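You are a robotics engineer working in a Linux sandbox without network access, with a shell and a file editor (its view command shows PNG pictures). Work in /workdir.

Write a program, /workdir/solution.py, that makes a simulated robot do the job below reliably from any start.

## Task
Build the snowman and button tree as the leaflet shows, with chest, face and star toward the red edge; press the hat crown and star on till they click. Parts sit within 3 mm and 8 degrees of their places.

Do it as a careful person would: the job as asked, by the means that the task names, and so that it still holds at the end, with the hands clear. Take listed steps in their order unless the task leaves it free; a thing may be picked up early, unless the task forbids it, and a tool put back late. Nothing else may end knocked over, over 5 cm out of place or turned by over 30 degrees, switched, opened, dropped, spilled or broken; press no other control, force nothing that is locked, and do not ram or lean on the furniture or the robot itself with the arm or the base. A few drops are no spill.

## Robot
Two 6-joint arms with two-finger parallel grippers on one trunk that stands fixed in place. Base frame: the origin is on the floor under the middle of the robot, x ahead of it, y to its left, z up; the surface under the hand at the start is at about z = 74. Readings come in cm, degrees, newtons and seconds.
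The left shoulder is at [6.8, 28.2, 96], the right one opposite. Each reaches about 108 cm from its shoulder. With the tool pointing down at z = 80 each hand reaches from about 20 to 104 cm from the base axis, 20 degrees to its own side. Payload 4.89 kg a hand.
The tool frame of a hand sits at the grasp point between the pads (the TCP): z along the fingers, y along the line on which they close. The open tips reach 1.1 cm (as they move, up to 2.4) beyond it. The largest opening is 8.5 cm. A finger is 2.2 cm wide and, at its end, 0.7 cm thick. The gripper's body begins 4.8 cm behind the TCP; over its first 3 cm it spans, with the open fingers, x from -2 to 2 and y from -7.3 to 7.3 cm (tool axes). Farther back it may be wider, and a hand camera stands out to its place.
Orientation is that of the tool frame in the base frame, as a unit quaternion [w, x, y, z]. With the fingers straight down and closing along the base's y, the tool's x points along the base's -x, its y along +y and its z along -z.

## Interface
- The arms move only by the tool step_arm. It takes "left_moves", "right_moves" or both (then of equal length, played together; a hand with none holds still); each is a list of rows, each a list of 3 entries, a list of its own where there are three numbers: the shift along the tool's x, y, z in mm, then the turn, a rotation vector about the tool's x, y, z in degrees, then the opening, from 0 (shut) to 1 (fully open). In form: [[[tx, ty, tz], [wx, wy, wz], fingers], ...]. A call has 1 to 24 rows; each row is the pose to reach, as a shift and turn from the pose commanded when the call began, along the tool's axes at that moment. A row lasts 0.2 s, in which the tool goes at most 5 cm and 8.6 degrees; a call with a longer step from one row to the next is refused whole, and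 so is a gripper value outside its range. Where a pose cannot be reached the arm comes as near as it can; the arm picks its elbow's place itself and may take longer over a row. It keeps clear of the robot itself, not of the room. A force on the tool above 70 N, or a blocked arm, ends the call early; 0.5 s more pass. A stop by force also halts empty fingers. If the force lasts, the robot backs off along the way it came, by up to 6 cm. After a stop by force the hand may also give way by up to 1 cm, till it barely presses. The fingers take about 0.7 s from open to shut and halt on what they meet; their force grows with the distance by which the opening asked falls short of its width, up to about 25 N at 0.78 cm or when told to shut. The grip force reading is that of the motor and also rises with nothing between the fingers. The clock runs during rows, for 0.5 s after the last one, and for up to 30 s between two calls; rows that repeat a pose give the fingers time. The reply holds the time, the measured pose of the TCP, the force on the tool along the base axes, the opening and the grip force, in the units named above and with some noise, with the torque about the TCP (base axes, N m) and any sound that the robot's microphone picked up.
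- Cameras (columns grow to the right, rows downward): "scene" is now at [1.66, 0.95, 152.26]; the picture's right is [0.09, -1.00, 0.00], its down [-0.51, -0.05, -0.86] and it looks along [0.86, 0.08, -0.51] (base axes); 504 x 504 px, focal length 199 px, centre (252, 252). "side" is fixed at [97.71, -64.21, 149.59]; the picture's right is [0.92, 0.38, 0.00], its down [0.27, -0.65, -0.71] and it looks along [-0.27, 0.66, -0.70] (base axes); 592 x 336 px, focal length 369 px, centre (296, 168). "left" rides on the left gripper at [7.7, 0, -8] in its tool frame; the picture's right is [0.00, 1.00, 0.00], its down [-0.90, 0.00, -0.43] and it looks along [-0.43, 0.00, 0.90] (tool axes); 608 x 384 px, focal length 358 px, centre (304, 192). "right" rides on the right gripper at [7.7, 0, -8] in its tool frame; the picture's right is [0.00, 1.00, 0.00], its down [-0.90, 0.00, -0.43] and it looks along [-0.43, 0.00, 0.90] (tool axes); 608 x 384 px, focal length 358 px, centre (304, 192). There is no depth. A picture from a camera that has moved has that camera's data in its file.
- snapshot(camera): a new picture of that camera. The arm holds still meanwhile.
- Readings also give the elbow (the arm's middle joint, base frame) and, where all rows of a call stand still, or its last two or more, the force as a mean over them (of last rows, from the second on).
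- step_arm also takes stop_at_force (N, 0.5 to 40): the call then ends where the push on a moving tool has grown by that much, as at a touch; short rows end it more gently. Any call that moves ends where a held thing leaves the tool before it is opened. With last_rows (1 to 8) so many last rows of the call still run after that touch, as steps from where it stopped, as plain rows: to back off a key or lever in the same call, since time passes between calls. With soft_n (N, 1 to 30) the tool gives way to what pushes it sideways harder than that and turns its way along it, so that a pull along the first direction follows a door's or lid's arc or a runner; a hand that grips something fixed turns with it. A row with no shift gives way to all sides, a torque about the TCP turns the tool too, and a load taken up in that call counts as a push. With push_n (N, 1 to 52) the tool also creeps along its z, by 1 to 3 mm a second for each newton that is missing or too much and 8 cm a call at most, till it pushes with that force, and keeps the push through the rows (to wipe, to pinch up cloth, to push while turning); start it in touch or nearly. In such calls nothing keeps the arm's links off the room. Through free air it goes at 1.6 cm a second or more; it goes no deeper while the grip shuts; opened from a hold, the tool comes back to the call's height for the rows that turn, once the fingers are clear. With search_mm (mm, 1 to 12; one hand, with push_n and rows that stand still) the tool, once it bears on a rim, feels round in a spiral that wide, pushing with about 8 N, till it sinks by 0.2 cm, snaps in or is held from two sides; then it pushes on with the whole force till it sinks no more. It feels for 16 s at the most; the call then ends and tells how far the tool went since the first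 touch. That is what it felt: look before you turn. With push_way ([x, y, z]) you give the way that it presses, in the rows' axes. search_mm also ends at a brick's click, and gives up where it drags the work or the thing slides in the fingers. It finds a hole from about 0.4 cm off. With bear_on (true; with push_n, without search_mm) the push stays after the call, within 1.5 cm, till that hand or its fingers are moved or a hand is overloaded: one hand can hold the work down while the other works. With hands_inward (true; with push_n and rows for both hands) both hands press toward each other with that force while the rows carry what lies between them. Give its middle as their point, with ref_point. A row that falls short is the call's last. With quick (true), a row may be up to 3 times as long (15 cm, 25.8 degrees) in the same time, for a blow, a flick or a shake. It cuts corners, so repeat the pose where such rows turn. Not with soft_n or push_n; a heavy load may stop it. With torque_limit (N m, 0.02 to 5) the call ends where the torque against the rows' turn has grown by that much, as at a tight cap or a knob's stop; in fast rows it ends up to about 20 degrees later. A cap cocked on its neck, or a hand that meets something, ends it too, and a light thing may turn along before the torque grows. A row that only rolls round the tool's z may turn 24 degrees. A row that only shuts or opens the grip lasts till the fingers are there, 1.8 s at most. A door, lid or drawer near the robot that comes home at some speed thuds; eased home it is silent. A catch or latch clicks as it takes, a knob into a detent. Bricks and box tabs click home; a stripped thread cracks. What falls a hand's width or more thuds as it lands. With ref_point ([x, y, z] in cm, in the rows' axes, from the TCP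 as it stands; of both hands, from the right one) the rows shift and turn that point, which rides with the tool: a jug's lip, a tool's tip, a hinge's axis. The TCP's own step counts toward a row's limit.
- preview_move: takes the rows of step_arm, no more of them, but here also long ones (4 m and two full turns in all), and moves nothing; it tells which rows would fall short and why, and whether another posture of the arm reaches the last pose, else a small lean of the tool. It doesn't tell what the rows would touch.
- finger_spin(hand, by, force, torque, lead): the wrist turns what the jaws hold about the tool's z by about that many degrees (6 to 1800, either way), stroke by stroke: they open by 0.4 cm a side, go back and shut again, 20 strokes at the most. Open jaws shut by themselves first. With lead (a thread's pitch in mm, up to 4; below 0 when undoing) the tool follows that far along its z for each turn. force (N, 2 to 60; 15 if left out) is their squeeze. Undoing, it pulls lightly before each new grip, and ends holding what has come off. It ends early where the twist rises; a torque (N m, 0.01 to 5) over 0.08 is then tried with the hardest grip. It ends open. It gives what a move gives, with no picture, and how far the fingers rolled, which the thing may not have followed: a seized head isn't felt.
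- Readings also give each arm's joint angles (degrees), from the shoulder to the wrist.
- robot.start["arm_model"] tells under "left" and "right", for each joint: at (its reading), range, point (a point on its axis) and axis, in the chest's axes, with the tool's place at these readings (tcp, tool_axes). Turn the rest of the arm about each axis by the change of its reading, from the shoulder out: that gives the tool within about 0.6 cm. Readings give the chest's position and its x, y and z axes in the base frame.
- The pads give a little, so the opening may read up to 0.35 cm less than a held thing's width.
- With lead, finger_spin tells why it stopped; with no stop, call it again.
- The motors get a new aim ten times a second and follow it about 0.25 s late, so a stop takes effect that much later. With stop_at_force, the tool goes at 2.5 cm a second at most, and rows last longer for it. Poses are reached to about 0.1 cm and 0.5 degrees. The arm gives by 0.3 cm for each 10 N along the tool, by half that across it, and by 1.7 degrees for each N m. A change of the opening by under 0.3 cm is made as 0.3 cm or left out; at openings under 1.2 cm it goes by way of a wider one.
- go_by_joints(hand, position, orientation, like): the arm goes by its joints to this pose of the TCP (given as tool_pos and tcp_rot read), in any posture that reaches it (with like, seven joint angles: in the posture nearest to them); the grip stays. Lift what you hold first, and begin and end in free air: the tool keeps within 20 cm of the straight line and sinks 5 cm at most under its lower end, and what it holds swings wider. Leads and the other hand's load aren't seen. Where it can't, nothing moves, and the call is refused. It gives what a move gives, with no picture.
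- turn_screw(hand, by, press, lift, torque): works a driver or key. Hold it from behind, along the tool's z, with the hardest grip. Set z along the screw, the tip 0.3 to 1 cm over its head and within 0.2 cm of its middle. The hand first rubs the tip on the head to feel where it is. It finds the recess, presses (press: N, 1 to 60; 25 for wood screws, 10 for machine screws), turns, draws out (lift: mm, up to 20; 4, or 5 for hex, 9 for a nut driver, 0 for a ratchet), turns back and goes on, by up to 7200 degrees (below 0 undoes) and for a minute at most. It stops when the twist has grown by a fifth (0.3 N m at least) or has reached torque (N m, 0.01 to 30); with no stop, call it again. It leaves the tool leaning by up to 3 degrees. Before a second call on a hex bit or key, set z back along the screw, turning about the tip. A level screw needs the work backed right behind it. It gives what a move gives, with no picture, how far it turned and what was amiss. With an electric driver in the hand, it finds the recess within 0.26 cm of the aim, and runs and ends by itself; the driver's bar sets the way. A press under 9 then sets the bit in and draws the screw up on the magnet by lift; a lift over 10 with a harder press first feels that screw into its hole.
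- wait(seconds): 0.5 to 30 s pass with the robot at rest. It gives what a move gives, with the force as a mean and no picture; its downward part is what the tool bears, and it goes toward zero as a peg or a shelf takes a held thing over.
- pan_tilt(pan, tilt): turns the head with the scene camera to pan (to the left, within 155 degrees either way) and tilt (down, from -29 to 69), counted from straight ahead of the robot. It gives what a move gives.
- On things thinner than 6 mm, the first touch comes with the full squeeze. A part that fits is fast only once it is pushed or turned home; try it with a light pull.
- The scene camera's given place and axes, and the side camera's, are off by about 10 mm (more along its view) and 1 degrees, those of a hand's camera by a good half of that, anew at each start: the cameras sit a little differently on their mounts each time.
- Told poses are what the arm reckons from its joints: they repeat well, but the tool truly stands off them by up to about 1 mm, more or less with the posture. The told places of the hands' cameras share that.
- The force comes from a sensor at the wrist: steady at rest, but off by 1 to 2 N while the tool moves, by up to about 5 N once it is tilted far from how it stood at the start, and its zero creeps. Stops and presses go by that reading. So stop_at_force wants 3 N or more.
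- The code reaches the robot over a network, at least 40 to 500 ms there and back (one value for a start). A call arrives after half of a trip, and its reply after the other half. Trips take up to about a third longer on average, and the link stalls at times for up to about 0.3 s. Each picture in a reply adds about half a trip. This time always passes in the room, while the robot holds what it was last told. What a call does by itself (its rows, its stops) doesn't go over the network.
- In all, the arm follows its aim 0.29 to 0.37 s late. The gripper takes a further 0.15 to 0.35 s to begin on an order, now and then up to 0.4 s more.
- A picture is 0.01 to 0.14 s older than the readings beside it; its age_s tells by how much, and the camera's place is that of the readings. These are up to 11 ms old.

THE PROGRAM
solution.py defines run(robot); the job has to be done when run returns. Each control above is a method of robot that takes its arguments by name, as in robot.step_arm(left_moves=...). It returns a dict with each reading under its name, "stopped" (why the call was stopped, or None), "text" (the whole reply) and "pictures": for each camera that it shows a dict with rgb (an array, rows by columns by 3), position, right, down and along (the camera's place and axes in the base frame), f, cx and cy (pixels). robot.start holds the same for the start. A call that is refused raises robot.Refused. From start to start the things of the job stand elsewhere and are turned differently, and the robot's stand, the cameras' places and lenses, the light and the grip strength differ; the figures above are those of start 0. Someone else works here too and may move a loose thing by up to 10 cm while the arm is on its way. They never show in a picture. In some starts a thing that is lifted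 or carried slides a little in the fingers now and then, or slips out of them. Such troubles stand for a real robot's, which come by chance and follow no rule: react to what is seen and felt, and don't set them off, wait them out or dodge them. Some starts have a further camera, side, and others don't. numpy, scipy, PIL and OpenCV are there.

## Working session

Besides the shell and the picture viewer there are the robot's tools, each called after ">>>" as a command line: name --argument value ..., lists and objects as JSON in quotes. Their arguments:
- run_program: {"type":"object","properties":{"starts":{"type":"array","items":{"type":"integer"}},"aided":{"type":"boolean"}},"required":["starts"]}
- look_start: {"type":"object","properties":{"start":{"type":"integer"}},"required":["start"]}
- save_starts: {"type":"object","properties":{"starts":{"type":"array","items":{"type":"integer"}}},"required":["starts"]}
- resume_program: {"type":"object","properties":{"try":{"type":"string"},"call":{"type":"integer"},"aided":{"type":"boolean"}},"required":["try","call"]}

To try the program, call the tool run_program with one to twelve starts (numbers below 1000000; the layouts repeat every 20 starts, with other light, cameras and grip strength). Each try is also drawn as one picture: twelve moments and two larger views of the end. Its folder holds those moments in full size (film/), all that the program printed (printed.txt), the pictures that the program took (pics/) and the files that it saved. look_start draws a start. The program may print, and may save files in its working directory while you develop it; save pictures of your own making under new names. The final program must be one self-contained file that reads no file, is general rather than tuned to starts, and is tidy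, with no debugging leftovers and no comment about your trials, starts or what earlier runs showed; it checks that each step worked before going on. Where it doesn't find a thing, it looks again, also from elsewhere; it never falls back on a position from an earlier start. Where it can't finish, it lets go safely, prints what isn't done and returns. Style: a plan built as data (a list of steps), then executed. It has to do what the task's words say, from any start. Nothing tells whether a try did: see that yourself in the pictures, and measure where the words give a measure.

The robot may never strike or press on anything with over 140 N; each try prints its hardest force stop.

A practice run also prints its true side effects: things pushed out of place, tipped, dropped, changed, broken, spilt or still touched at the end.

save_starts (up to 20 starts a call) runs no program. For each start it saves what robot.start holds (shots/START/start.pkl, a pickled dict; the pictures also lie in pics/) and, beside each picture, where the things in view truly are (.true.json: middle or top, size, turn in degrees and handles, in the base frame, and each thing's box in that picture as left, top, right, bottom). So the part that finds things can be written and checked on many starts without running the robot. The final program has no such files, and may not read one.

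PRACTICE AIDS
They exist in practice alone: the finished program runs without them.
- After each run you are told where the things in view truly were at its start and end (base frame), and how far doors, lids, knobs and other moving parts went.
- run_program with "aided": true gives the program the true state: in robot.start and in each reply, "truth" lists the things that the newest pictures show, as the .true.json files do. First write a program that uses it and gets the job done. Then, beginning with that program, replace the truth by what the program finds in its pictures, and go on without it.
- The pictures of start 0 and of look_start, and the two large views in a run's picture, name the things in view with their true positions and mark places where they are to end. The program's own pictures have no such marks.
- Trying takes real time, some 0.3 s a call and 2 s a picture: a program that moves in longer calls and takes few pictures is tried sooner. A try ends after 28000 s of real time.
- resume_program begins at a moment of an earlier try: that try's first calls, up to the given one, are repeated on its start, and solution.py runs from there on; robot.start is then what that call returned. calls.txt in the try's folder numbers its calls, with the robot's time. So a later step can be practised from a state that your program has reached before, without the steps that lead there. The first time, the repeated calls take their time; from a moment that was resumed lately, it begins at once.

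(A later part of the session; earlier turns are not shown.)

```bash
cd /workdir && cat src/g_job.py
```

```text
# ---------------------------------------------------------------- the job

Step = namedtuple("Step", "part post clicks", defaults=[False])
PLAN = [
    Step("trunk", "short rod"), Step("gift", "square peg"),
    Step("snowball", "long rod"), Step("chest", "long rod"),
    Step("scarf", "long rod"), Step("head", "long rod"),
    Step("hat brim", "long rod"), Step("hat band", "long rod"), Step("hat crown", "long rod", clicks=True),
    Step("widest green button", "short rod"), Step("widest teal button", "short rod"),
    Step("large green button", "short rod"), Step("large teal button", "short rod"),
    Step("medium green button", "short rod"), Step("medium teal button", "short rod"),
    Step("small green button", "short rod"), Step("small teal button", "short rod"),
    Step("star", "short rod", clicks=True),
]
TABLE_HEIGHT = 74.0
# Where the hands look to get an overview: x, and y toward the hand's own side.
OVERVIEW = [(72, 12), (88, 24), (72, 32), (53, 27), (56, 0)]
CLOSER_LOOKS = [(48, 12), (50, 38), (68, 40), (68, 14), (86, 8), (86, 38), (100, 20)]
# Views of the board that show how a camera sits on its hand: heading toward the own side, lean, distance.
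CALIBRATION_VIEWS = [(0, -12, 34), (70, 20, 29), (110, -5, 33), (150, 35, 29)]


class Impasse(Exception):
    """The job cannot go on."""


class Setback(Impasse):
    """Something went wrong that another try may put right."""


def seat_of(step):
    """Where a part belongs, in the board's frame."""
    below = [other for other in PLAN[:PLAN.index(step)] if other.post == step.post]
    post = POSTS[step.post]
    return shift(post.x, post.y, BOARD_TOP + sum(PARTS[other.part].height for other in below))


def may_fall(step):
    return 0.0 if step.clicks else 0.4 if step.post == "square peg" else 3.0


def heading_of(tool):
    """Where the hand's body leans to."""
    return yaw_of(tool @ turn(Z, 90)) - 90 + 180 * (tool[2, 0] < 0)


class Builder:
    def __init__(self, robot):
        self.robot = robot
        self.arms = [Arm(robot, "right"), Arm(robot, "left")]
        self.scene = Scene(TABLE_HEIGHT)
        self.held, self.grip = None, None
        self.spoilt = []

    # ------------------------------------------------------------ moving and looking

    def load(self):
        """Points on the held part, in the tool frame."""
        if not self.held:
            return np.zeros((0, 3))
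        return apply(inv(self.grip.tool), np.vstack([piece.points for piece in PARTS[self.held].shape]))

    def lost_grip(self, stopped):
        return bool(self.held) and (self.arm.gap < 0.6 * self.grip.width or "left the tool" in (stopped or ""))

    def check(self, stopped):
        """Raises a setback if the held part is gone or the move was stopped."""
        DEBUG and stopped and print('   stopped:', stopped[:90], self.arm.pose[:3, 3], self.arm.force, self.arm.gap)
        self.check_grip(stopped)
        if stopped:
            raise Setback(f"the {self.arm.side} arm {stopped.split(';')[0]}")

    def check_grip(self, stopped):
        """Raises a setback if the held part is gone. It is then first looked for right below the hand."""
        if self.lost_grip(stopped):
            name, self.held = self.held, None
            pose = self.arm.pose @ inv(self.grip.tool)
            self.scene.poses[name] = shift(z=self.scene.ground(pose[:3, 3]) - pose[2, 3]) @ pose
            self.arm.open_to(self.grip.width + 1.2)
            raise Setback(f"the {name} slipped out of the fingers")

    def use(self, arm):
        if arm is not self.arm:
            self.travel(parking(self.arm))
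            self.arm = arm

    def travel(self, goal):
        gap = self.grip.width if self.held else self.arm.opening
        path = plan_path(self.scene, self.arm, goal, gap, self.load())
        if path is None:
            raise Setback(f"the {self.arm.side} arm has no free way")
        start, stopped = self.arm.aim, self.arm.follow(path)
        if stopped and not self.lost_grip(stopped):
            DEBUG and print('   blocked at', self.arm.pose[:3, 3], self.arm.joints(self.arm.pose).round())
            self.retrace([start] + path)
        self.check(stopped)

    def retrace(self, path):
        """Backs off along a path on which the arm was stopped, and keeps it farther from the wall if that was near."""
        arm = self.arm
        leftmost = arm.links(arm.joints(arm.pose))[1][1, 3] + LINK_RADIUS
        if leftmost > self.scene.left_bound - 3:
            self.scene.left_bound = leftmost - 3
        reached = np.argmin([distance + angle / 2 for distance, angle in (apart(arm.pose, pose) for pose in path)])
        for pose in path[max(reached - 2, 0):reached][::-1]:
            arm.slide(pose)

    def rise(self, height):
        self.check(self.arm.slide(shift(z=height) @ self.arm.aim))

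    def snap(self, tag=""):
        view = View(self.robot.snapshot(camera=self.arm.side)["pictures"][self.arm.side], self.arm)
        DEBUG and DEBUG.snap(tag, view, self)
        return view

    def look_at(self, target, distance, heading, lean, level=0.0, tag=""):
        """A list with one view of the target, empty if the hand can get none."""
        if not self.held:
            self.arm.opening = FULL_GAP
        tool = plan_view(self.scene, self.arm, np.array(target, float), distance, heading, lean, level, self.load())
        if tool is None:
            return []
        self.travel(tool)
        return [self.snap(tag)]

    def look_over(self, spots, distance, heading, lean):
        """Views of spots of the table on the side of the hand in use."""
        side, table = -self.arm.sign, self.scene.table
        level = 0 if "leaflet" in self.scene.poses else table + 30
        return [view for x, y in spots
                for view in self.look_at((x, y * side, table), distance, heading * side, lean, level, "survey")]

    # ------------------------------------------------------------ finding things

    def get_ready(self):
        """Finds the board, the trays and the leaflet, measures the cameras' mounts, then finds the parts."""
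        scene, views = self.scene, []
        for self.arm in self.arms:
            self.rise(max(scene.table + 32 - self.arm.aim[2, 3], 0.5))
        for arm in self.arms:
            self.use(arm)
            views += self.look_over(OVERVIEW, 42, 0, 15)
        for name in FURNISHINGS:
            scene.find_furnishing(name, views)
        for arm in self.arms[::-1]:
            if len(scene.poses) < len(FURNISHINGS):
                self.use(arm)
                views += self.look_over(CLOSER_LOOKS[:5], 42, 90, 20)
                for name in [name for name in FURNISHINGS if name not in scene.poses]:
                    scene.find_furnishing(name, views)
        if "board" not in scene.poses:
            raise Setback("the board is nowhere to be seen")
        if "blue tray" in scene.poses:
            scene.left_bound = max(scene.poses["blue tray"][1, 3] + TRAY_TO_BOUND, LEFT_BOUND)
        boards = [self.calibrate(arm, views) for arm in sorted(self.arms, key=lambda arm: arm is not self.arm)]
        scene.table = np.mean([pose[2, 3] for pose in boards])
        scene.poses["board"] = boards[-1]
        for name, pose in scene.poses.items():
            pose[2, 3] = scene.table
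            scene.track(name, views)
        scene.find_parts(list(PARTS), views)

    def calibrate(self, arm, earlier):
        """Fits the camera's mount to views of the board from several sides. Gives the board's pose."""
        self.use(arm)
        scene = self.scene
        for attempt in range(3):
            views = [view for view in earlier if view.arm is arm and attempt == 0]
            for heading, lean, distance in CALIBRATION_VIEWS:
                views += self.look_at(apply(scene.poses["board"], (0, 0, 5)), distance,
                                      -arm.sign * (heading - 25 * attempt), lean, scene.table + 21, "board")
            found = fit(views, scene.shape("board"), scene.poses["board"], [2, 2, 0.1, 0, 0, 5],
                        reaches=(16, 12, 8, 6, 4, 3, 2, 2), mount_play=[0.7, 0.7, 1.2, 0.7, 0.7, 0.7])
            DEBUG and print('   mount', arm.side, six_of(arm.mount).round(2), round(found.support, 2), found.points, found.pose[:3, 3].round(2), yaw_of(found.pose).round(1))
            if found.support > 0.82:
                for view in earlier:
                    view.uncover()
                return found.pose
            arm.mount = np.eye(4)
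            scene.find_furnishing("board", views[-2:])
        raise Setback(f"the {arm.side} camera does not agree with itself about the board")

    def search(self, name):
        """Looks for a part near where it was missed, then all over the table, and renews what else shows."""
        scene = self.scene
        near = (scene.missed[name] or [self.arm.pose[:3, 3]])[-1]
        sides = sorted(self.arms, key=lambda arm: near[1] * arm.sign - 8 * (arm is self.arm))
        rounds = [(sides[0], [(near[0], -near[1] * sides[0].sign)], 38, 120, 25)]
        rounds += [(arm, OVERVIEW, 42, 0, 15) for arm in sides]
        rounds += [(arm, [spot], 32, 100, 20) for arm in sides for spot in CLOSER_LOOKS]
        for arm, *how in rounds:
            self.use(arm)
            views = self.look_over(*how)
            for other in FURNISHINGS:
                if views and other != "leaflet" and scene.track(other, views) is False:
                    scene.find_furnishing(other, views)
            if name in scene.find_parts([part for part in PARTS if part not in scene.built], views):
                return
        raise Impasse(f"the {name} is nowhere to be seen")

    def inspect(self, name, heading):
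        """Measures a loose part from close by. Tells whether it lay where it was believed to be."""
        scene = self.scene
        centre, best, found = middle_of(name, scene.poses[name]), 0.55, None
        for turned, lean in ((0, 33), (60, 12)):
            for view in self.look_at(centre, 19, heading + turned, lean, tag="look " + name):
                sure, pose = scene.sight(name, view, centre, 2.5, view.free)
                DEBUG and print('   sight', name, round(sure, 2), pose[:3, 3].round(2), yaw_of(pose).round(1), tilt_of(pose).round(1), (middle_of(name, pose) - centre).round(2))
                if sure > best:
                    best, found = sure, scene.face_front(name, [view], pose)
            if best > 0.7:
                break
        if found is None:
            scene.forget(name)
            return False
        scene.poses[name] = found
        return norm(middle_of(name, found) - centre) < 1.2

    # ------------------------------------------------------------ taking and putting

    def goals(self, step):
        yaws = np.arange(0, 360, PARTS[step.part].period or 10)
        return self.scene.poses["board"] @ seat_of(step) @ turn(Z, yaws)

    def picks(self, name):
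        picks = plan_picks(self.scene, self.arms, name, self.scene.poses[name], self.spoilt)
        return sorted((pick._replace(cost=pick.cost + 0.4 * (pick.arm is not self.arm)) for pick in picks),
                      key=lambda pick: pick.cost)

    def choose(self, name, goals, fall, aside_only):
        """How to take the part, and where to put it down first if that grip cannot bring it to a goal."""
        picks = self.picks(name)
        pick = plan_transfer(self.scene, name, picks if aside_only else firm(picks), goals, fall)
        return (pick, None) if pick else picks and plan_staging(self.scene, self.arms, name, picks, goals, fall)

    def fetch(self, name, goals, fall, aside_only=False):
        """Ends with the part in a grip that can bring it to one of the goals."""
        scene = self.scene
        for _ in range(7):
            if name not in scene.poses:
                self.search(name)
            choice = self.choose(name, goals, fall, aside_only)
            if choice:
                self.use(choice[0].arm)
            if not self.inspect(name, heading_of(choice[0].tool if choice else self.arm.aim)):
                continue
            choice = self.choose(name, goals, fall, aside_only)
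            if not choice:
                if aside_only:
                    break
                self.make_room(name)
            elif choice[0].arm is not self.arm:
                self.use(choice[0].arm)
            else:
                pick, stage = choice
                self.take(name, pick)
                if stage is None:
                    return
                self.put_down(stage[None])
        raise Setback(f"the {name} could not be taken")

    def make_room(self, name):
        """Moves aside a loose part that keeps the fingers from this one."""
        scene, rated = self.scene, []
        for other in [other for other in PARTS if other in scene.poses and other != name]:
            distance = norm(scene.poses[other][:2, 3] - scene.poses[name][:2, 3])
            if distance < 9 and self.picks(other):
                pose = scene.poses.pop(other)
                rated.append((distance + 10 * (not self.picks(name)), other))
                scene.poses[other] = pose
        if not rated:
            raise Setback(f"no grip reaches the {name}")
        _, other = min(rated)
        DEBUG and print('   make room', rated)
        self.fetch(other, aside(scene, other, scene.poses[other]), 0.3, aside_only=True)
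        self.put_down(aside(scene, other, self.arm.pose @ inv(self.grip.tool)))

    def take(self, name, pick):
        arm, scene = self.arm, self.scene
        DEBUG and print('   take', name, arm.side, 'cost', round(pick.cost, 1), 'heading', heading_of(pick.tool).round(), 'lean', np.degrees(np.arcsin(pick.tool[2, 0])).round(), pick.grip.width, pick.opening)
        arm.opening = pick.opening
        self.travel(shift(z=PARTS[name].height + 1.2) @ pick.tool)
        seen = scene.settle(name, [self.snap("pregrip " + name)], scene.poses[name])
        DEBUG and print('   pregrip', round(seen.support, 2), seen.points, (seen.pose - scene.poses[name])[:3, 3])
        if seen.points > 8 and (seen.support < 0.3 or norm((seen.pose - scene.poses[name])[:2, 3]) > 0.4):
            self.rise(4)
            raise Setback(f"the {name} is no longer under the fingers")
        self.spoilt.append(pick.tool)
        if arm.slide(pick.tool, 0.5, stop_at_force=6):
            short = arm.pose[2, 3] - pick.tool[2, 3]
            self.rise(0.2 if short < 0.2 else 6)
            if short >= 0.2:
                raise Setback(f"the fingers met something on their way to the {name}")
        arm.open_to(0)
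        if abs(arm.gap - pick.grip.width) > 0.3:
            width = arm.gap
            arm.open_to(pick.opening)
            self.rise(6)
            raise Setback(f"the fingers shut to {width:.1f} cm instead of on the {name}")
        in_hand = inv(arm.pose) @ scene.poses.pop(name)
        in_hand[1, 3] -= apply(in_hand, apply(pick.grip.tool, (0, 0, 0)))[1]
        self.held, self.grip = name, pick.grip._replace(tool=inv(in_hand))
        DEBUG and print('   gap', arm.gap, arm.force)

    def let_go(self, pose):
        """Opens the fingers and lifts them clear; the part is then believed to be at this pose."""
        name, self.held = self.held, None
        self.check(self.arm.open_to(self.grip.width + 1.2))
        self.scene.poses[name] = pose
        self.rise(PARTS[name].height + 1.5)

    def put_down(self, stages):
        """Sets the held part down in one of these resting poses."""
        scene, arm = self.scene, self.arm
        place = plan_place(scene, scene.terrain(0), arm, arm.aim, self.grip, stages, 1.0)
        if place is None:
            raise Setback(f"there is no place to put the {self.held} down")
        DEBUG and print('   put down', place.part[:3, 3].round(1), yaw_of(place.part).round(), tilt_of(place.part).round(), place.short)
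        self.travel(shift(z=3) @ place.tool)
        self.check_grip(arm.slide(shift(z=0.03) @ place.tool, 0.4, stop_at_force=4))
        self.let_go(place.part)

    def measure_grip(self, view):
        """Finds how the held part sits in the fingers."""
        name = self.held
        believed = view.tool @ inv(self.grip.tool)
        frame = shift(*middle_of(name, believed)) @ turn(Z, heading_of(view.tool))
        twist = 4 * bool(PARTS[name].period)
        found = fit([view], PARTS[name].shape, believed, [0.3, 0.2, 0.03, 0, 0, twist], frame, (10, 6, 4, 3), 2)
        slid = fit([view], PARTS[name].shape, believed, [0.8, 0.1, 0.4, 0, 0, twist], frame, (26, 16, 10, 6, 4, 3), 2)
        DEBUG and print('   in hand', name, *[(round(f.support, 2), f.points, six_of(inv(frame) @ f.pose @ inv(believed) @ frame).round(2)) for f in (found, slid)])
        if slid.support > found.support + 0.25:
            found = slid
        if found.support > 0.55:
            self.grip = self.grip._replace(tool=inv(found.pose) @ view.tool)
        covered = np.zeros(view.free.shape, np.uint8)
        for piece in PARTS[name].shape:
            fill(covered, view.project(apply(view.tool @ inv(self.grip.tool), piece.points)), 1)
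        view.free &= cv2.dilate(covered, np.ones((11, 11), np.uint8)) == 0

    def plan_down(self, step):
        scene, arm = self.scene, self.arm
        place = plan_place(scene, scene.terrain(0), arm, arm.aim, self.grip, self.goals(step), may_fall(step))
        if place is None:
            raise Setback(f"the {step.part} cannot be placed in this grip")
        return place

    def aim_at(self, step):
        """Measures the held part and its post in one picture, and plans the way down."""
        scene, arm, post = self.scene, self.arm, POSTS[step.post]
        level = scene.table + TRAVEL_LEVEL
        for attempt in range(3):
            tool = self.plan_down(step).tool
            hovers = [raised(shift(*apply(turn(Z, heading_of(tool)), (back, 0, 0))) @ tool, level) for back in (5, 4, 0)]
            self.travel(next((hover for hover in hovers if np.isfinite(arm.strain(hover))), hovers[-1]))
            view = self.snap("hover " + step.part)
            self.measure_grip(view)
            before = scene.poses["board"]
            if not scene.track("board", [view]):
                self.find_board(heading_of(tool))
            if apart(before, scene.poses["board"])[0] < 1:
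                break
        else:
            raise Setback("the board does not stay where it was seen")
        if step.post == "square peg":
            self.travel(shift(z=post.top) @ self.plan_down(step).tool)
            view = self.snap("low " + step.part)
            self.measure_grip(view)
            scene.track("board", [view])
        else:
            tip = scene.poses["board"] @ shift(*post)
            found = fit([view], ROD_TIP, tip, [0.1, 0.1, 0, 0, 0, 0], reaches=(3, 2, 2))
            DEBUG and print('   tip', round(found.support, 2), found.points, turn(Z, -heading_of(tool))[:2, :2] @ (found.pose - tip)[:2, 3])
            if found.support > 0.7 and found.points >= 6:
                scene.poses["board"] = found.pose @ inv(shift(*post))
        return self.plan_down(step)

    def find_board(self, heading):
        """Finds the board again from wider views."""
        scene = self.scene
        for attempt in range(4):
            views = self.look_at(apply(scene.poses["board"], (0, 0, 4)), 36 + 4 * attempt, heading + 50 * attempt, 20,
                                 scene.table + TRAVEL_LEVEL, "reboard")
            for view in views:
                if self.held:
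                    self.measure_grip(view)
                if not scene.track("board", views):
                    scene.find_furnishing("board", views)
                if scene.track("board", views):
                    return
        raise Setback("the board is not where it was")

    def lower(self, tool, depth, near):
        """Lowers the held part over its post toward this tool pose, giving way where it catches.

        Gives the pose as corrected by that, and how far above it the hand ended.
        """
        arm = self.arm
        self.travel(shift(z=depth + 1.2) @ tool)
        self.check(arm.rest_at(arm.aim))
        calm, lag = arm.force, ((arm.aim - arm.pose) @ inv(self.grip.tool))[:2, 3]
        tool = shift(*lag) @ tool
        for force in (7, 7, 10, 10, 13):
            stopped = arm.slide(shift(z=0.05) @ tool, 0.5, stop_at_force=force)
            self.check_grip(stopped)
            left = arm.pose[2, 3] - tool[2, 3]
            DEBUG and print('   down', bool(stopped), 'left', round(left, 2), 'of', round(depth, 2), turn(Z, -heading_of(tool))[:3, :3] @ (arm.force - calm), 'lag', turn(Z, -heading_of(tool))[:2, :2] @ lag)
            if not stopped or left < near or arm.clicked:
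                break
            arm.rest_at(shift(z=left - 0.2) @ tool)
            push = (arm.force - calm)[:2]
            DEBUG and print('   feel', turn(Z, -heading_of(tool))[:3, :3] @ (arm.force - calm))
            tool = shift(*(0.07 * push / max(norm(push), 1))) @ tool
            arm.slide(shift(z=left + 0.5) @ tool)
        return tool, left

    def fit_on(self, step):
        """Lowers the held part over its post, presses it home if it clicks, and lets go."""
        arm, scene = self.arm, self.scene
        place = self.aim_at(step)
        depth = scene.table + POSTS[step.post].top - place.part[2, 3] - place.short
        DEBUG and print('   place', step.part, 'heading', heading_of(place.tool).round(), 'lean', np.degrees(np.arcsin(place.tool[2, 0])).round(), 'short', round(place.short, 2), 'cost', round(place.cost, 1))
        arm.clicked = False
        near = 0.55 if step.clicks else 0.35
        tool, left = self.lower(place.tool, depth, near)
        if left > max(near, depth - 2) and not arm.clicked:
            DEBUG and self.snap("stuck " + step.part)
            self.check(arm.slide(shift(z=depth + 1.2) @ tool))
            raise Setback(f"the {step.part} stuck {left:.1f} cm above its place")
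        if step.clicks:
            self.press(step, shift(z=max(left - 0.2, 0)) @ tool)
        self.let_go(place.part)
        scene.built[step.part] = inv(scene.poses["board"]) @ scene.poses.pop(step.part)

    def press(self, step, tool):
        """Presses the held part down, harder each time, until it clicks."""
        arm = self.arm
        for force in (12, 20, 28, 38):
            if arm.clicked:
                break
            stopped = arm.slide(shift(z=-force / 30 - 0.1) @ tool, 0.15, stop_at_force=force)
            DEBUG and print('   press', force, bool(stopped), round(arm.pose[2, 3] - tool[2, 3], 2), arm.force)
            self.check_grip(stopped)
        if not arm.clicked:
            self.check(arm.slide(shift(z=3) @ tool, 0.5, stop_at_force=5))
            raise Setback(f"the {step.part} did not click")
        arm.slide(shift(z=0.05) @ tool)

    def verify(self, step):
        """Looks whether the part sits in its place; if not, it counts as loose again."""
        scene, name, part = self.scene, step.part, PARTS[step.part]
        heading, misplaced = heading_of(self.arm.aim), None
        for turned, lean in ((0, -5), (70, 5), (-70, 20)):
            for view in self.look_at(middle_of(name, scene.pose(name)), 25, heading + turned, lean, scene.table + 21,
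                                     "after " + name):
                if scene.track("board", [view]) is False:
                    self.find_board(heading)
                seat = scene.pose(name)
                for yaw in range(0, max(part.period, 1), 20):
                    found = fit([view], part.shape, seat @ turn(Z, yaw), [0.08, 0.08, 0.5, 0, 0, 8 * bool(part.period)],
                                None, (8, 5, 3, 2), 1.6)
                    *_, high, _, _, twist = six_of(inv(seat) @ found.pose)
                    DEBUG and (yaw == 0 or found.support > 0.7) and print('   verify', name, round(found.support, 2), found.points, six_of(inv(seat) @ found.pose).round(2))
                    if found.support > 0.5 and abs(high) < 0.6 and abs(wrap(twist, part.period or 360)) < 5:
                        return
                    if found.support > (misplaced.support if misplaced else 0.7):
                        misplaced = found
        if step.clicks:
            print(f"The {name} clicked, but the pictures do not confirm how it sits.")
            return
        scene.poses[name] = misplaced.pose if misplaced else scene.pose(name)
        del scene.built[name]
        raise Setback(f"the {name} does not sit as it should")

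    def set_aside(self):
        """Frees the hand, if it holds a part."""
        if self.held:
            self.put_down(aside(self.scene, self.held, self.arm.pose @ inv(self.grip.tool)))

    def build(self, step):
        self.spoilt, refused = [], 0
        for _ in range(10):
            try:
                if self.held and (self.held != step.part or refused >= 2):
                    self.set_aside()
                if not self.held:
                    refused = 0
                    self.fetch(step.part, self.goals(step), may_fall(step))
                self.fit_on(step)
                self.verify(step)
                return
            except Setback as setback:
                refused += 1
                print(f"{step.part}: {setback}; trying again")
        raise Setback(f"the {step.part} is not in its place")

    def finish(self):
        """Lets go of anything held and takes the hand away."""
        for action in (self.set_aside, lambda: self.travel(parking(self.arm))):
            try:
                action()
            except Impasse as impasse:
                print("While clearing up:", impasse)


def run(robot):
    builder = Builder(robot)
    try:
        builder.get_ready()
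        for step in PLAN:
            DEBUG and print(step.part, DEBUG.t)
            builder.build(step)
        print("The snowman and the tree are built.")
    except Impasse as impasse:
        missing = [step.part for step in PLAN if step.part not in builder.scene.built]
        print(f"Stopped because {impasse}. Not in place: {', '.join(missing)}.")
    builder.finish()
```

```bash
cd /workdir && cat src/a_geo.py src/b_things.py src/c_vision.py
```

```text
"""Builds the snowman and the button tree on the snow board.

Lengths are in cm, angles in degrees, poses are 4 x 4 matrices in the base frame.
"""
import re
from collections import namedtuple
from functools import lru_cache
from itertools import product

import cv2
import numpy as np
from scipy.ndimage import gaussian_filter1d
from scipy.spatial import ConvexHull
from scipy.spatial.transform import Rotation

# ---------------------------------------------------------------- geometry

X, Y, Z = 0, 1, 2


def turn(axis, degrees):
    """The pose turned about one axis; an array of angles gives an array of poses."""
    angle = np.radians(degrees)
    pose = np.zeros(np.shape(angle) + (4, 4))
    j, k = (axis + 1) % 3, (axis + 2) % 3
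    pose[..., axis, axis] = pose[..., 3, 3] = 1
    pose[..., j, j] = pose[..., k, k] = np.cos(angle)
    pose[..., k, j], pose[..., j, k] = np.sin(angle), -np.sin(angle)
    return pose


def shift(x=0.0, y=0.0, z=0.0):
    pose = turn(Z, np.zeros(np.broadcast(x, y, z).shape))
    pose[..., 0, 3], pose[..., 1, 3], pose[..., 2, 3] = x, y, z
    return pose


def nudge(six):
    """The pose given by a shift and a rotation vector."""
    pose = shift(*six[:3])
    pose[:3, :3] = Rotation.from_rotvec(six[3:], degrees=True).as_matrix()
    return pose


def six_of(pose):
    return np.r_[pose[:3, 3], Rotation.from_matrix(pose[:3, :3]).as_rotvec(degrees=True)]


def apply(pose, points):
    return np.asarray(points) @ np.swapaxes(pose[..., :3, :3], -1, -2) + (
        pose[..., None, :3, 3] if pose.ndim > 2 else pose[:3, 3])


def wrap(angle, period=360):
    return (angle + period / 2) % period - period / 2


def yaw_of(pose):
    return np.degrees(np.arctan2(pose[..., 1, 0], pose[..., 0, 0]))


def tilt_of(pose):
    return np.degrees(np.arccos(np.clip(pose[..., 2, 2], -1, 1)))


def apart(a, b):
    """The distance and the angle between two poses."""
    six = six_of(inv(a) @ b)
    return norm(six[:3]), norm(six[3:])


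def facing(heading, lean):
    """The tool pointing down, its body leaning toward the heading and its camera on top."""
    return turn(Z, heading) @ turn(Y, 180 + np.asarray(lean))


inv, norm = np.linalg.inv, np.linalg.norm

# ---------------------------------------------------------------- the things of the job

Piece = namedtuple("Piece", "colour points faces")


def solid(colour, points):
    hull = ConvexHull(points)
    return Piece(colour, hull.points[hull.vertices], np.unique(hull.equations.round(4), axis=0))


def mark(colour, points):
    """A flat patch of colour on a solid."""
    return Piece(colour, np.array(points, float), None)


def box(xs, ys, zs):
    return np.array(list(product(xs, ys, zs)), float)


def lathe(profile, count=32):
    """A round body about z from its (radius, height) profile."""
    angles = np.arange(count) * 2 * np.pi / count
    return np.array([(r * np.cos(a), r * np.sin(a), z) for r, z in profile for a in angles])


def disc(width, height, rounding):
    foot = [(width / 2 - rounding * inward, rounding * up) for inward, up in ((1, 0), (0.3, 0.3), (0, 1))]
    return lathe(foot + [(r, height - z) for r, z in foot])


def ball(width, height):
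    return lathe([(np.sqrt(width ** 2 / 4 - z ** 2), z + height / 2) for z in np.linspace(-height / 2, height / 2, 11)])


def stick(start, end, start_radius, end_radius):
    along = np.subtract(end, start)
    pose = shift(*start)
    pose[:3, :3] = Rotation.align_vectors([along], [[0, 0, 1]])[0].as_matrix()
    return apply(pose, lathe([(start_radius, 0), (end_radius, norm(along))], 10))


def finger_reach(gap):
    """How far the finger tips reach beyond the tool's origin at this opening."""
    return 2.4 - 5.715 * (1 - np.sqrt(1 - (gap / 11.43 - 0.109) ** 2))


def finger_blocks(gap):
    """Convex blocks round both fingers, in the tool frame."""
    tip, inner = finger_reach(gap), gap / 2
    pad = np.r_[box((-1.1, 1.1), (inner, inner + 0.75), [tip]),
                box((-1.1, 1.1), (inner, inner + 1.45), (tip - 0.6, tip - 3.75))]
    link = np.r_[box((-1.4, 1.4), (inner + 0.5, inner + 1.9), [tip - 3.2]),
                 box((-1.9, 1.9), (inner + 0.5, inner + 3.2), [tip - 4.6]),
                 box((-1.9, 1.9), (0.6, max(inner + 3.2, 6.0)), [-7.5])]
    return [block * [1, side, 1] for block in (pad, link) for side in (1, -1)]


def hand_blocks(gap):
    """Convex blocks round the whole gripper with its camera, in the tool frame."""
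    camera = [(x, y, z) for x, z in ((6.4, -9.4), (8.6, -8.3), (10, -10.4), (7.6, -11.7)) for y in (-2.1, 2.1)]
    return finger_blocks(gap) + [
        box((-2.2, 2.2), (-3.8, 3.8), (-4.8, -10.3)), lathe([(3.9, -10.3), (4.2, -20)], 12), np.array(camera),
        box((3, 7.6), (-1.5, 1.5), (-11.2, -12.8)), box((-5.7, -2.8), (-2.5, 2.5), (-8.3, -12.1))]


def skin(blocks, spacing):
    """Points spread over the faces of convex blocks."""
    points = [np.vstack(blocks)]
    for block in blocks:
        for corners in block[ConvexHull(block).simplices]:
            count = int(norm(corners - np.roll(corners, 1, 0), axis=1).max() / spacing) + 1
            shares = np.array([(i, j, count - i - j) for i in range(count + 1) for j in range(count + 1 - i)])
            points.append(shares @ corners / count)
    points = np.vstack(points)
    _, kept = np.unique((points / spacing * 1.3).round(), axis=0, return_index=True)
    return np.vstack([*blocks, points[kept]])


@lru_cache(maxsize=None)
def hand_points(gap):
    return skin(hand_blocks(gap), 0.6)


# A grip is a tool pose in the part's frame, the part's width between the pads, a cost, and whether
# it is firm enough to fit the part with.
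Grip = namedtuple("Grip", "tool width cost firm", defaults=[True])
Post = namedtuple("Post", "x y top")
# rests: the ways in which a part can lie, upright first. period: the turn after which it looks the same.
Part = namedtuple("Part", "shape height period rests grips")
Furnishing = namedtuple("Furnishing", "patch shape bulk yaws twins margin")

UPRIGHT = np.eye(4)
LEANS = {33: 0.0, 42: 0.4, 22: 0.8, 52: 1.5}
ALL_ROUND = range(0, 360, 10)


def grips_on(width, low, headings=ALL_ROUND, leans=LEANS, rest=UPRIGHT, centre=(0, 0, 0), cost=0.0):
    """Grips with level jaws on a resting part, the pads' lowest corner this low over the ground.

    The tool leans, so that a rod coming up through the part passes in front of the palm.
    """
    x, y, _ = apply(rest, centre)
    return [Grip(inv(rest) @ shift(x, y, low) @ turn(Z, heading) @ shift(0.15 * np.sign(lean)) @ facing(0, lean)
                 @ shift(1.1 * np.sign(lean), 0, -finger_reach(width)), width, cost + extra)
            for heading in headings for lean, extra in leans.items()]


def ring(colour, width, height, rounding=0.15, low=0.15):
    return Part([solid(colour, disc(width, height, rounding))], height, 0, [UPRIGHT], grips_on(width, low))


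def snowball():
    return Part([solid("white", ball(5.45, 4.4))], 4.4, 0, [UPRIGHT], grips_on(5.4, 1.3))


def chest():
    arms = [solid("twig", stick((2 * side, 0, 2.17), (4.25 * side, 0, 3.12), 0.17, 0.17)) for side in (1, -1)]
    grips = [grip for slant in (0, 12, -12, 24, -24)
             for grip in grips_on(4.5, 1.0, (slant, slant + 180), cost=abs(slant) / 60)]
    return Part([solid("white", ball(4.55, 3.7)), *arms], 3.7, 360, [UPRIGHT], grips)


def head():
    nose = solid("orange", stick((0, -1.6, 1.45), (0, -3.25, 1.45), 0.31, 0.06))
    grips = [grip for slant in (0, 12, -12, 24, -24, 36, -36)
             for grip in grips_on(3.6, 0.6, (slant + 90, slant - 90), cost=abs(slant) / 90)]
    return Part([solid("white", ball(3.63, 3.0)), nose], 3.0, 360, [UPRIGHT], grips)


def gift():
    ribbons = [mark("yellow", box((-x, x), (-y, y), [2.42])) for x, y in ((0.22, 1.3), (1.3, 0.22))]
    return Part([solid("purple", box((-1.315, 1.315), (-1.315, 1.315), (0, 2.4))), *ribbons], 2.4, 90, [UPRIGHT],
                grips_on(2.6, 0.5, range(0, 360, 90)))


def star():
    kite = [(0, 0), (-0.54, 0.74), (0, 2.07), (0.54, 0.74)]
    point = np.array([(x, y, z) for x, z in kite for y in (-0.58, 0.58)])
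    shape = [solid("yellow", apply(shift(z=2.86) @ turn(Y, 72 * k), point)) for k in range(5)]
    lying = shift(0, 2.6, 0.95) @ turn(X, 95)
    steep = {45: 0.2, 38: 0.4, 55: 0.4, -45: 0.6, -38: 0.6, 0: 2}
    flat = {0: 0, 22: 0, 35: 0}
    by_points = grips_on(4.0, 0.15, (90, -90), steep, lying, (0, 0, 3.51))
    by_ends = grips_on(4.96, 0.15, (0, 180), flat, lying, (0, 0, 2.48), cost=2)
    by_stem = grips_on(1.8, 0.15, (90, -90), {0: 0}, lying, (0, 0, -0.1), cost=3)
    askew = [grip for side in (1, -1)
             for grip in grips_on(4.5, 0.15, (40 * side, 40 * side + 180), flat, lying, (0.55 * side, 0, 1.75), cost=4)]
    loose = [grip._replace(tool=turn(Z, face) @ grip.tool, firm=False)
             for grip in by_points + by_ends + by_stem + askew for face in (0, 180)]
    return Part(shape + [solid("yellow", disc(1.7, 2.05, 0.12))], 4.96, 180, [UPRIGHT, lying],
                grips_on(1.2, 2.35, (0, 180)) + loose)


PARTS = {
    "trunk": ring("brown", 2.22, 2.2, low=0.3), "gift": gift(), "snowball": snowball(), "chest": chest(),
    "scarf": ring("red", 4.03, 1.0, 0.25), "head": head(), "hat brim": ring("dark", 4.24, 0.9),
    "hat band": ring("pink", 2.74, 0.9), "hat crown": ring("dark", 2.6, 2.0, low=0.3), "star": star(),
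    **{f"{size} {colour} button": ring(colour, width, 1.1, 0.25)
       for colour, widths in (("green", (5.49, 4.58, 3.66, 2.74)), ("teal", (5.04, 4.12, 3.2, 2.29)))
       for size, width in zip(("widest", "large", "medium", "small"), widths)},
}

# In the board's frame the red edge lies toward -y, and so does the front of every part.
BOARD_TOP, TRAY_FLOOR, TRAY_RIM = 2.0, 0.5, 1.25
POSTS = {"long rod": Post(-5.6, 1.2, 17.2), "short rod": Post(5.6, 1.2, 14.4), "square peg": Post(0, -2.8, 3.3)}


def rod(length):
    """A rod with its tapered tip at the origin."""
    return lathe([(0.4, -length), (0.4, -0.35), (0.21, 0)], 16)


ROD_TIP = [solid("wood", rod(1.6)), solid(None, lathe([(0.9, -1.3), (0.9, -1.2)], 8))]


def board():
    slab = box((-10, 10), (-5.5, 5.5), (0, BOARD_TOP))
    rods = [rod(top - BOARD_TOP) + [x, y, top] for x, y, top in (POSTS["long rod"], POSTS["short rod"])]
    x, y, top = POSTS["square peg"]
    shape = [mark("white", box((-10, 10), (-5.5, 5.5), [BOARD_TOP + 0.01])),
             mark("red", box((-9.8, 9.8), (-5.3, -4.7), [BOARD_TOP + 0.02])),
             *[solid("wood", points) for points in rods], solid(None, slab)]
    peg = box((x - 0.45, x + 0.45), (y - 0.45, y + 0.45), (0, top))
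    return Furnishing(shape[0], shape, [slab, peg, *[points + [0, 0, 0.8] for points in rods]], (0, 180), (0, 180), 0.2)


def tray(colour, pegs=()):
    xs, ys = (-14.45, 14.45), (-13.5, 13.5)
    rims = [box((x, x - 0.4 * np.sign(x)), ys, [TRAY_RIM]) for x in xs]
    rims += [box(xs, (y, y - 0.4 * np.sign(y)), [TRAY_RIM]) for y in ys]
    bulk = [box(xs, ys, [TRAY_FLOOR]), *rims, *[lathe([(0.4, TRAY_FLOOR + 1)], 8) + [x, y, 0] for x, y in pegs]]
    return Furnishing(mark(colour, box(xs, ys, [TRAY_RIM])), [solid(colour, box(xs, ys, (0, TRAY_RIM)))],
                      bulk, (0, 90), (0, 90), 0.15)


def leaflet():
    face = mark("white", apply(turn(Y, -62), box((0, 29.7), (-21, 21), [0])))
    steps = [box((0.53 * z, 18), (-21, 21), [z + 2]) for z in range(0, 26, 2)]
    return Furnishing(face, [face], steps, (-40, 40), (0,), 1.2)


# The tan tray has a peg for the star; it is allowed for in both corners in which it can be.
FURNISHINGS = {"board": board(), "blue tray": tray("blue"), "tan tray": tray("tan", [(9.2, -8.5), (-9.2, 8.5)]),
               "leaflet": leaflet()}

# ---------------------------------------------------------------- vision

# Shades of each colour as log(R/G), log(B/G) and log(brightness), the table top being 0, 0, 0.
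PALETTE = {
    "grey": [(0, 0, 0.05), (0, 0, -0.2), (0, 0, -0.45)],
    "white": [(0.045, -0.03, 0.45), (0.045, -0.03, 0.25), (0.05, -0.04, 0.05)],
    "dark": [(0.03, 0.01, -0.75), (0.03, 0.01, -1.1), (0, 0, -1.6)],
    "blue": [(-0.2, 0.2, -0.05), (-0.23, 0.22, -0.4), (-0.3, 0.25, -0.85)],
    "tan": [(0.13, -0.2, 0.35), (0.14, -0.22, 0.05), (0.17, -0.28, -0.35)],
    "wood": [(0.22, -0.36, 0.05), (0.27, -0.42, -0.35)],
    "brown": [(0.3, -0.22, -0.55), (0.24, -0.15, -0.9), (0.38, -0.3, -0.95), (0.25, -0.2, -1.4)],
    "red": [(1.15, -0.08, -0.5), (0.8, -0.08, -0.35), (1.0, -0.1, -1.0)],
    "pink": [(0.55, 0.15, -0.05), (0.65, 0.17, -0.55), (0.35, 0.1, 0.15)],
    "green": [(-0.75, -0.48, -0.5), (-0.6, -0.42, -1.1), (-0.4, -0.3, -0.2)],
    "teal": [(-0.85, -0.12, -0.15), (-0.8, -0.14, -0.7), (-0.55, -0.15, -1.15), (-0.4, -0.08, 0.15)],
    "purple": [(0.25, 0.45, -0.2), (0.3, 0.58, -0.6), (0.3, 0.55, -1.1)],
    "yellow": [(0.28, -1.1, -0.1), (0.33, -1.15, -0.55), (0.22, -0.75, 0.1)],
    "orange": [(0.58, -0.55, -0.15), (0.62, -0.6, -0.6)],
}
SHADE_LOW, SHADE_STEP, SHADE_COUNT = np.array([-1.3, -1.7, -2.4]), np.array([0.025, 0.025, 0.08]), (120, 104, 44)
CAMERA = shift(7.7, 0, -8) @ turn(Y, -25.56) @ turn(Z, 90)


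def likeness_tables():
    """For every shade, how likely it is to be each colour of the palette."""
    shades = (np.indices(SHADE_COUNT).reshape(3, -1).T + 0.5) * SHADE_STEP + SHADE_LOW
    nearness = {}
    for colour, samples in PALETTE.items():
        spreads = [[0.05 + 0.13 * np.hypot(r, b)] * 2 + [0.22] for r, b, _ in samples]
        squares = [(((shades - sample) / spread) ** 2).sum(1) for sample, spread in zip(samples, spreads)]
        nearness[colour] = (1 + np.min(squares, 0) / 6) ** -4
    total = sum(nearness.values())
    nearness["twig"] = nearness["brown"] + nearness["dark"] + nearness["grey"] * (shades[:, 2] < -0.2)
    return {colour: (value / total).astype(np.float32) for colour, value in nearness.items()}


LIKENESS = likeness_tables()


def table_colour(rgb):
    """The prevailing grey in the middle of a picture of the table."""
    pixels = rgb[130:250:3, 80:-80:3].reshape(-1, 3) + 1.0
    chroma, middle = np.log(pixels[:, ::2] / pixels[:, 1:2]), np.zeros(2)
    for spread in (0.3, 0.15, 0.08, 0.05):
        grey = np.argsort(abs(chroma - middle).max(1))[:max((abs(chroma - middle).max(1) < spread).sum(), 50)]
        middle = np.median(chroma[grey], 0)
    return np.median(pixels[grey], 0)


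def fill(image, pixels, value):
    corners = cv2.convexHull(np.clip(pixels * 8, -1e5, 1e5).round().astype(np.int32))
    cv2.fillConvexPoly(image, corners, value, shift=3)


class View:
    """A picture from a hand camera, with the means to project into it."""

    def __init__(self, picture, arm):
        self.arm, self.gap = arm, arm.gap
        self.told = shift(*picture["position"])
        self.told[:3, :3] = Rotation.from_matrix(np.c_[picture["right"], picture["down"], picture["along"]]).as_matrix()
        self.tool = self.told @ inv(CAMERA)
        self.focal, self.middle = picture["f"], np.array([picture["cx"], picture["cy"]]) - 0.5
        if arm.gains is None:
            arm.gains = table_colour(picture["rgb"])
        self.rgb = cv2.GaussianBlur((picture["rgb"] / arm.gains).astype(np.float32), (0, 0), 0.6)
        level = self.rgb + 0.08
        shade = np.log(np.dstack([level[..., ::2] / level[..., 1:2], level.mean(2)]))
        cells = np.moveaxis((shade - SHADE_LOW) / SHADE_STEP, 2, 0).astype(int)
        self.shade = np.ravel_multi_index(cells, SHADE_COUNT, mode="clip").astype(np.int32)
        self.uncover()

    @property
    def pose(self):
        return self.told @ self.arm.mount

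    def uncover(self):
        """Marks the pixels that the fingers leave free."""
        covered = np.zeros(self.shade.shape, np.uint8)
        for block in finger_blocks(self.gap):
            fill(covered, self.project(apply(self.tool, block)), 1)
        self.free = cv2.dilate(covered, np.ones((9, 9), np.uint8)) == 0

    def project(self, points):
        local = apply(inv(self.pose), points)
        return self.focal * local[..., :2] / np.maximum(local[..., 2:], 0.5) + self.middle

    def on_level(self, pixel, height):
        """The point at this height that a pixel shows."""
        ray = self.pose[:3, :3] @ np.r_[(pixel - self.middle) / self.focal, 1]
        return self.pose[:3, 3] + ray * (height - self.pose[2, 3]) / min(ray[2], -1e-3)

    def scale_at(self, point):
        """Pixels to a centimetre."""
        return self.focal / max(apply(inv(self.pose), point)[2], 5.0)

    def likeness(self, colour):
        return LIKENESS[colour][self.shade]

    def shows(self, pixels, margin=4):
        column, row = np.round(pixels).astype(int).T
        height, width = self.free.shape
        inside = (column >= margin) & (column < width - margin) & (row >= margin) & (row < height - margin)
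        return inside & self.free[np.clip(row, 0, height - 1), np.clip(column, 0, width - 1)]


def pierces(eye, points, piece, beyond):
    """Whether the rays from the eye meet a solid piece before the points, or also beyond them."""
    start = piece.faces[:, :3] @ eye + piece.faces[:, 3] - (0.04 if beyond else 0)
    slope = (points - eye) @ piece.faces[:, :3].T
    crossing = -start / np.where(abs(slope) < 1e-9, 1e-9, slope)
    enter = np.where(slope < 0, crossing, -np.inf).max(1)
    leave = np.where(slope >= 0, crossing, np.inf).min(1)
    return enter < np.minimum(leave, np.inf if beyond else 1)


def outline(view, shape, pose):
    """For each piece: its colour, points of its visible outline and their normals in the picture."""
    eye = apply(inv(pose), view.pose[:3, 3])
    for piece in shape:
        if piece.colour is None:
            continue
        pixels = view.project(apply(pose, piece.points))
        ring = cv2.convexHull(pixels.astype(np.float32), returnPoints=False)[:, 0]
        ring = np.r_[ring, ring[0]]
        sides = np.diff(pixels[ring], axis=0)
        lengths = norm(sides, axis=1) + 1e-9
        gone = np.r_[0, np.cumsum(lengths)]
        count = int(np.clip(gone[-1] / 3, 8, 120))
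        marks = (np.arange(count) + 0.5) / count * gone[-1]
        side = np.searchsorted(gone, marks) - 1
        part = ((marks - gone[side]) / lengths[side])[:, None]
        points = piece.points[ring[side]] * (1 - part) + piece.points[ring[side + 1]] * part
        seen = view.shows(view.project(apply(pose, points)))
        for other in shape:
            if other is not piece and other.faces is not None:
                seen &= ~pierces(eye, points, other, beyond=other.colour == piece.colour)
        if seen.any():
            yield piece.colour, points[seen], (sides[side, ::-1] * [1, -1] / lengths[side, None])[seen]


def find_edges(view, colour, pixels, normals, reach):
    """How far along each normal the colour ends, and how surely."""
    steps = np.arange(-reach - 4, reach + 4.1, 0.5)
    probes = (pixels[:, None] + normals[:, None] * steps[:, None]).astype(np.float32)
    rgb = cv2.remap(view.rgb, probes, None, cv2.INTER_LINEAR, borderMode=cv2.BORDER_REPLICATE)
    like = LIKENESS[colour][cv2.remap(view.shade, probes, None, cv2.INTER_NEAREST, borderMode=cv2.BORDER_REPLICATE)]
    slope = norm(gaussian_filter1d(rgb, 1.4, axis=1, order=1), axis=2)
    slope += 0.3 * np.maximum(-gaussian_filter1d(like, 1.8, axis=1, order=1), 0)
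    like = gaussian_filter1d(like, 1.4, axis=1)
    inside, outside = np.roll(like, 4, 1), np.roll(like, -4, 1)
    sure = slope / (slope + 0.015) * (0.15 + 0.85 * np.sqrt(inside)) * (1 - 0.6 * outside)
    peak = (slope >= np.roll(slope, 1, 1)) & (slope >= np.roll(slope, -1, 1)) & (abs(steps) <= reach)
    best = np.argmax(peak * sure * np.exp(-(steps / reach) ** 2 / 2), 1)
    row = np.arange(len(pixels))
    before, at, after = slope[row, best - 1], slope[row, best], slope[row, np.minimum(best + 1, len(steps) - 1)]
    between = np.clip((before - after) / (2 * (before - 2 * at + after) - 1e-9), -1, 1)
    return steps[best] + between / 2, (peak * sure)[row, best]


Fit = namedtuple("Fit", "pose support points")


def fit(views, shape, pose, play, frame=None, reaches=(6, 4, 3, 2), slack=1.3, mount_play=None):
    """Moves a shape until its outline lies on the edges in the views.

    play is how far it may shift and turn along the axes of frame (by default level, at the shape's
    origin). With mount_play, the mount of the views' camera is fitted too. The support is the
    share of the outline that lies on an edge of the right colour.
    """
    frame = shift(*pose[:3, 3]) if frame is None else frame
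    carried, arm = inv(frame) @ pose, views[0].arm
    spread = np.r_[play, mount_play or [0] * 6]
    state = np.r_[np.zeros(6), six_of(arm.mount) if mount_play else np.zeros(6)]
    for reach in reaches:
        moved = frame @ nudge(state[:6])
        rows, offsets, weights = [np.zeros((0, 12))], [[]], [[]]
        for view in views:
            for colour, points, normals in outline(view, shape, moved @ carried):
                local = apply(carried, points)
                to_camera = inv(view.pose) @ moved
                seen = apply(to_camera, local)
                offset, sure = find_edges(view, colour, view.project(apply(moved, local)), normals, reach)
                pull = view.focal / seen[:, 2:] * np.c_[normals, -(normals * seen[:, :2]).sum(1) / seen[:, 2]]
                push = pull @ to_camera[:3, :3]
                rows.append(np.c_[push, np.radians(np.cross(local, push)), -pull, -np.radians(np.cross(seen, pull))])
                offsets.append(offset)
                weights.append(sure)
        rows, offsets, weights = np.concatenate(rows) * spread, np.concatenate(offsets), np.concatenate(weights)
        change = np.zeros(12)
        for softness in (1, 0.6, 0.4, 0.3, 0.25):
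            trust = weights / (1 + ((offsets - rows @ change) / (softness * reach)) ** 2) ** 2
            change = np.linalg.solve(rows.T * trust @ rows + np.eye(12),
                                     rows.T * trust @ offsets - state / np.maximum(spread, 1e-9))
        state += change * spread
        if mount_play:
            arm.mount = nudge(state[6:])
    on_edge = np.minimum(weights / 0.4, 1) * (abs(offsets - rows @ change) < slack)
    return Fit(frame @ nudge(state[:6]) @ carried, on_edge.sum() / max(len(on_edge), 1), len(on_edge))


def match(view, shape, poses, radius, free):
    """Slides the picture of a small shape in each pose over the view: the best score and its pose."""
    centre = apply(poses[0], shape[0].points.mean(0))
    scale = view.scale_at(centre)
    extent = max(norm(apply(pose, piece.points) - centre, axis=1).max() for pose in poses[:2] for piece in shape)
    half, reach = int(1.25 * extent * scale) + 5, int(radius * scale) + 1
    corner = np.round(view.project(centre)) - half
    shade, known = (cv2.warpAffine(image, np.c_[np.eye(2), reach - corner], (2 * (half + reach) + 1,) * 2,
                                   flags=cv2.INTER_NEAREST) for image in (view.shade, free.view(np.uint8)))
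    colours = sorted({piece.colour for piece in shape})
    patches = [(LIKENESS[colour][shade] - 0.5) * known for colour in colours]
    best = (-np.inf, poses[0])
    for pose in poses:
        eye = apply(inv(pose), view.pose[:3, 3])
        behind = pierces(eye, np.array([piece.points.mean(0) for piece in shape]), shape[0], False)
        labels = np.zeros((2 * half + 1,) * 2, np.uint8)
        for k in sorted(range(len(shape)), key=lambda k: 0 if k == 0 else -1 if behind[k] else 1):
            fill(labels, view.project(apply(pose, shape[k].points)) - corner, colours.index(shape[k].colour) + 1)
        scores, weights = 0, np.sqrt(np.bincount(labels.ravel(), minlength=len(colours) + 1)[1:] + 1)
        for label, (patch, weight) in enumerate(zip(patches, weights / weights.sum()), 1):
            inside = (labels == label).astype(np.float32)
            around = cv2.dilate(inside, np.ones((7, 7), np.uint8)) - inside
            kernel = inside / max(inside.sum(), 1) - around / max(around.sum(), 1)
            scores = scores + cv2.matchTemplate(patch, kernel, cv2.TM_CCORR) * weight
        _, score, _, spot = cv2.minMaxLoc(scores)
        if score > best[0]:
            found = view.on_level(view.project(centre) + spot - reach, centre[2])
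            best = (score, shift(*(found - centre)) @ pose)
    return best


def scan(views, patch, poses, inset):
    """For each pose of a large four-cornered patch: how much its colour ends along its sides."""
    corners, middle = patch.points[[0, 1, 3, 2]], patch.points.mean(0)
    ends = np.roll(corners, -1, 0)
    points = np.concatenate([corners + (ends - corners) * part for part in np.linspace(0.1, 0.9, 5)])
    outward = np.tile((corners + ends) / 2 - middle, (5, 1))
    outward *= inset / norm(outward, axis=1, keepdims=True)
    inner, outer = apply(poses, points - outward), apply(poses, points + outward)
    total, count = 0, 0
    for view in views:
        like = np.pad(np.where(view.free, cv2.blur(view.likeness(patch.colour), (5, 5)) ** 2, np.nan), 1, constant_values=np.nan)
        spots = np.clip(view.project(np.array([inner, outer])) + 1.5, 0, np.subtract(like.shape[::-1], 1)).astype(int)
        contrast = np.subtract(*like[spots[..., 1], spots[..., 0]])
        total, count = total + np.nan_to_num(contrast), count + np.isfinite(contrast)
    return (total / (count + 0.3)).mean(1)


def blobs(view, colour, radius, free, height, count):
    """The points at this height where the strongest patches of a colour lie."""
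    spread = radius * view.scale_at(view.on_level(view.middle, height)) * 0.7
    zoom = min(1.0, 3 / spread)
    like = cv2.resize(view.likeness(colour) * free, None, fx=zoom, fy=zoom, interpolation=cv2.INTER_AREA)
    contrast = cv2.GaussianBlur(like, (0, 0), spread * zoom) - 0.8 * cv2.GaussianBlur(like, (0, 0), 2 * spread * zoom)
    rows, columns = np.nonzero((contrast == cv2.dilate(contrast, np.ones((7, 7), np.uint8))) & (contrast > 0.08))
    order = np.argsort(-contrast[rows, columns])[:count]
    return [view.on_level((np.array([columns[k], rows[k]]) + 0.5) / zoom - 0.5, height) for k in order]


def shows_front(views, shape, pose):
    """Whether the chest's top button lies on the side that the pose calls its front."""
    evidence = 0.0
    for view, side in product(views, (1, -1)):
        spots = np.array([(0, -2.06 * side, 2.8), (0, -1.66 * side, 3.4)])
        pixels = view.project(apply(pose, spots))
        if view.shows(pixels).all() and not pierces(apply(inv(pose), view.pose[:3, 3]), spots, shape[0], False).any():
            button, snow = (cv2.getRectSubPix(view.rgb, (1, 1), tuple(pixel)).mean() for pixel in pixels)
            evidence += side * (0.6 - button / snow) * view.scale_at(pose[:3, 3]) ** 2
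    return evidence >= 0
```

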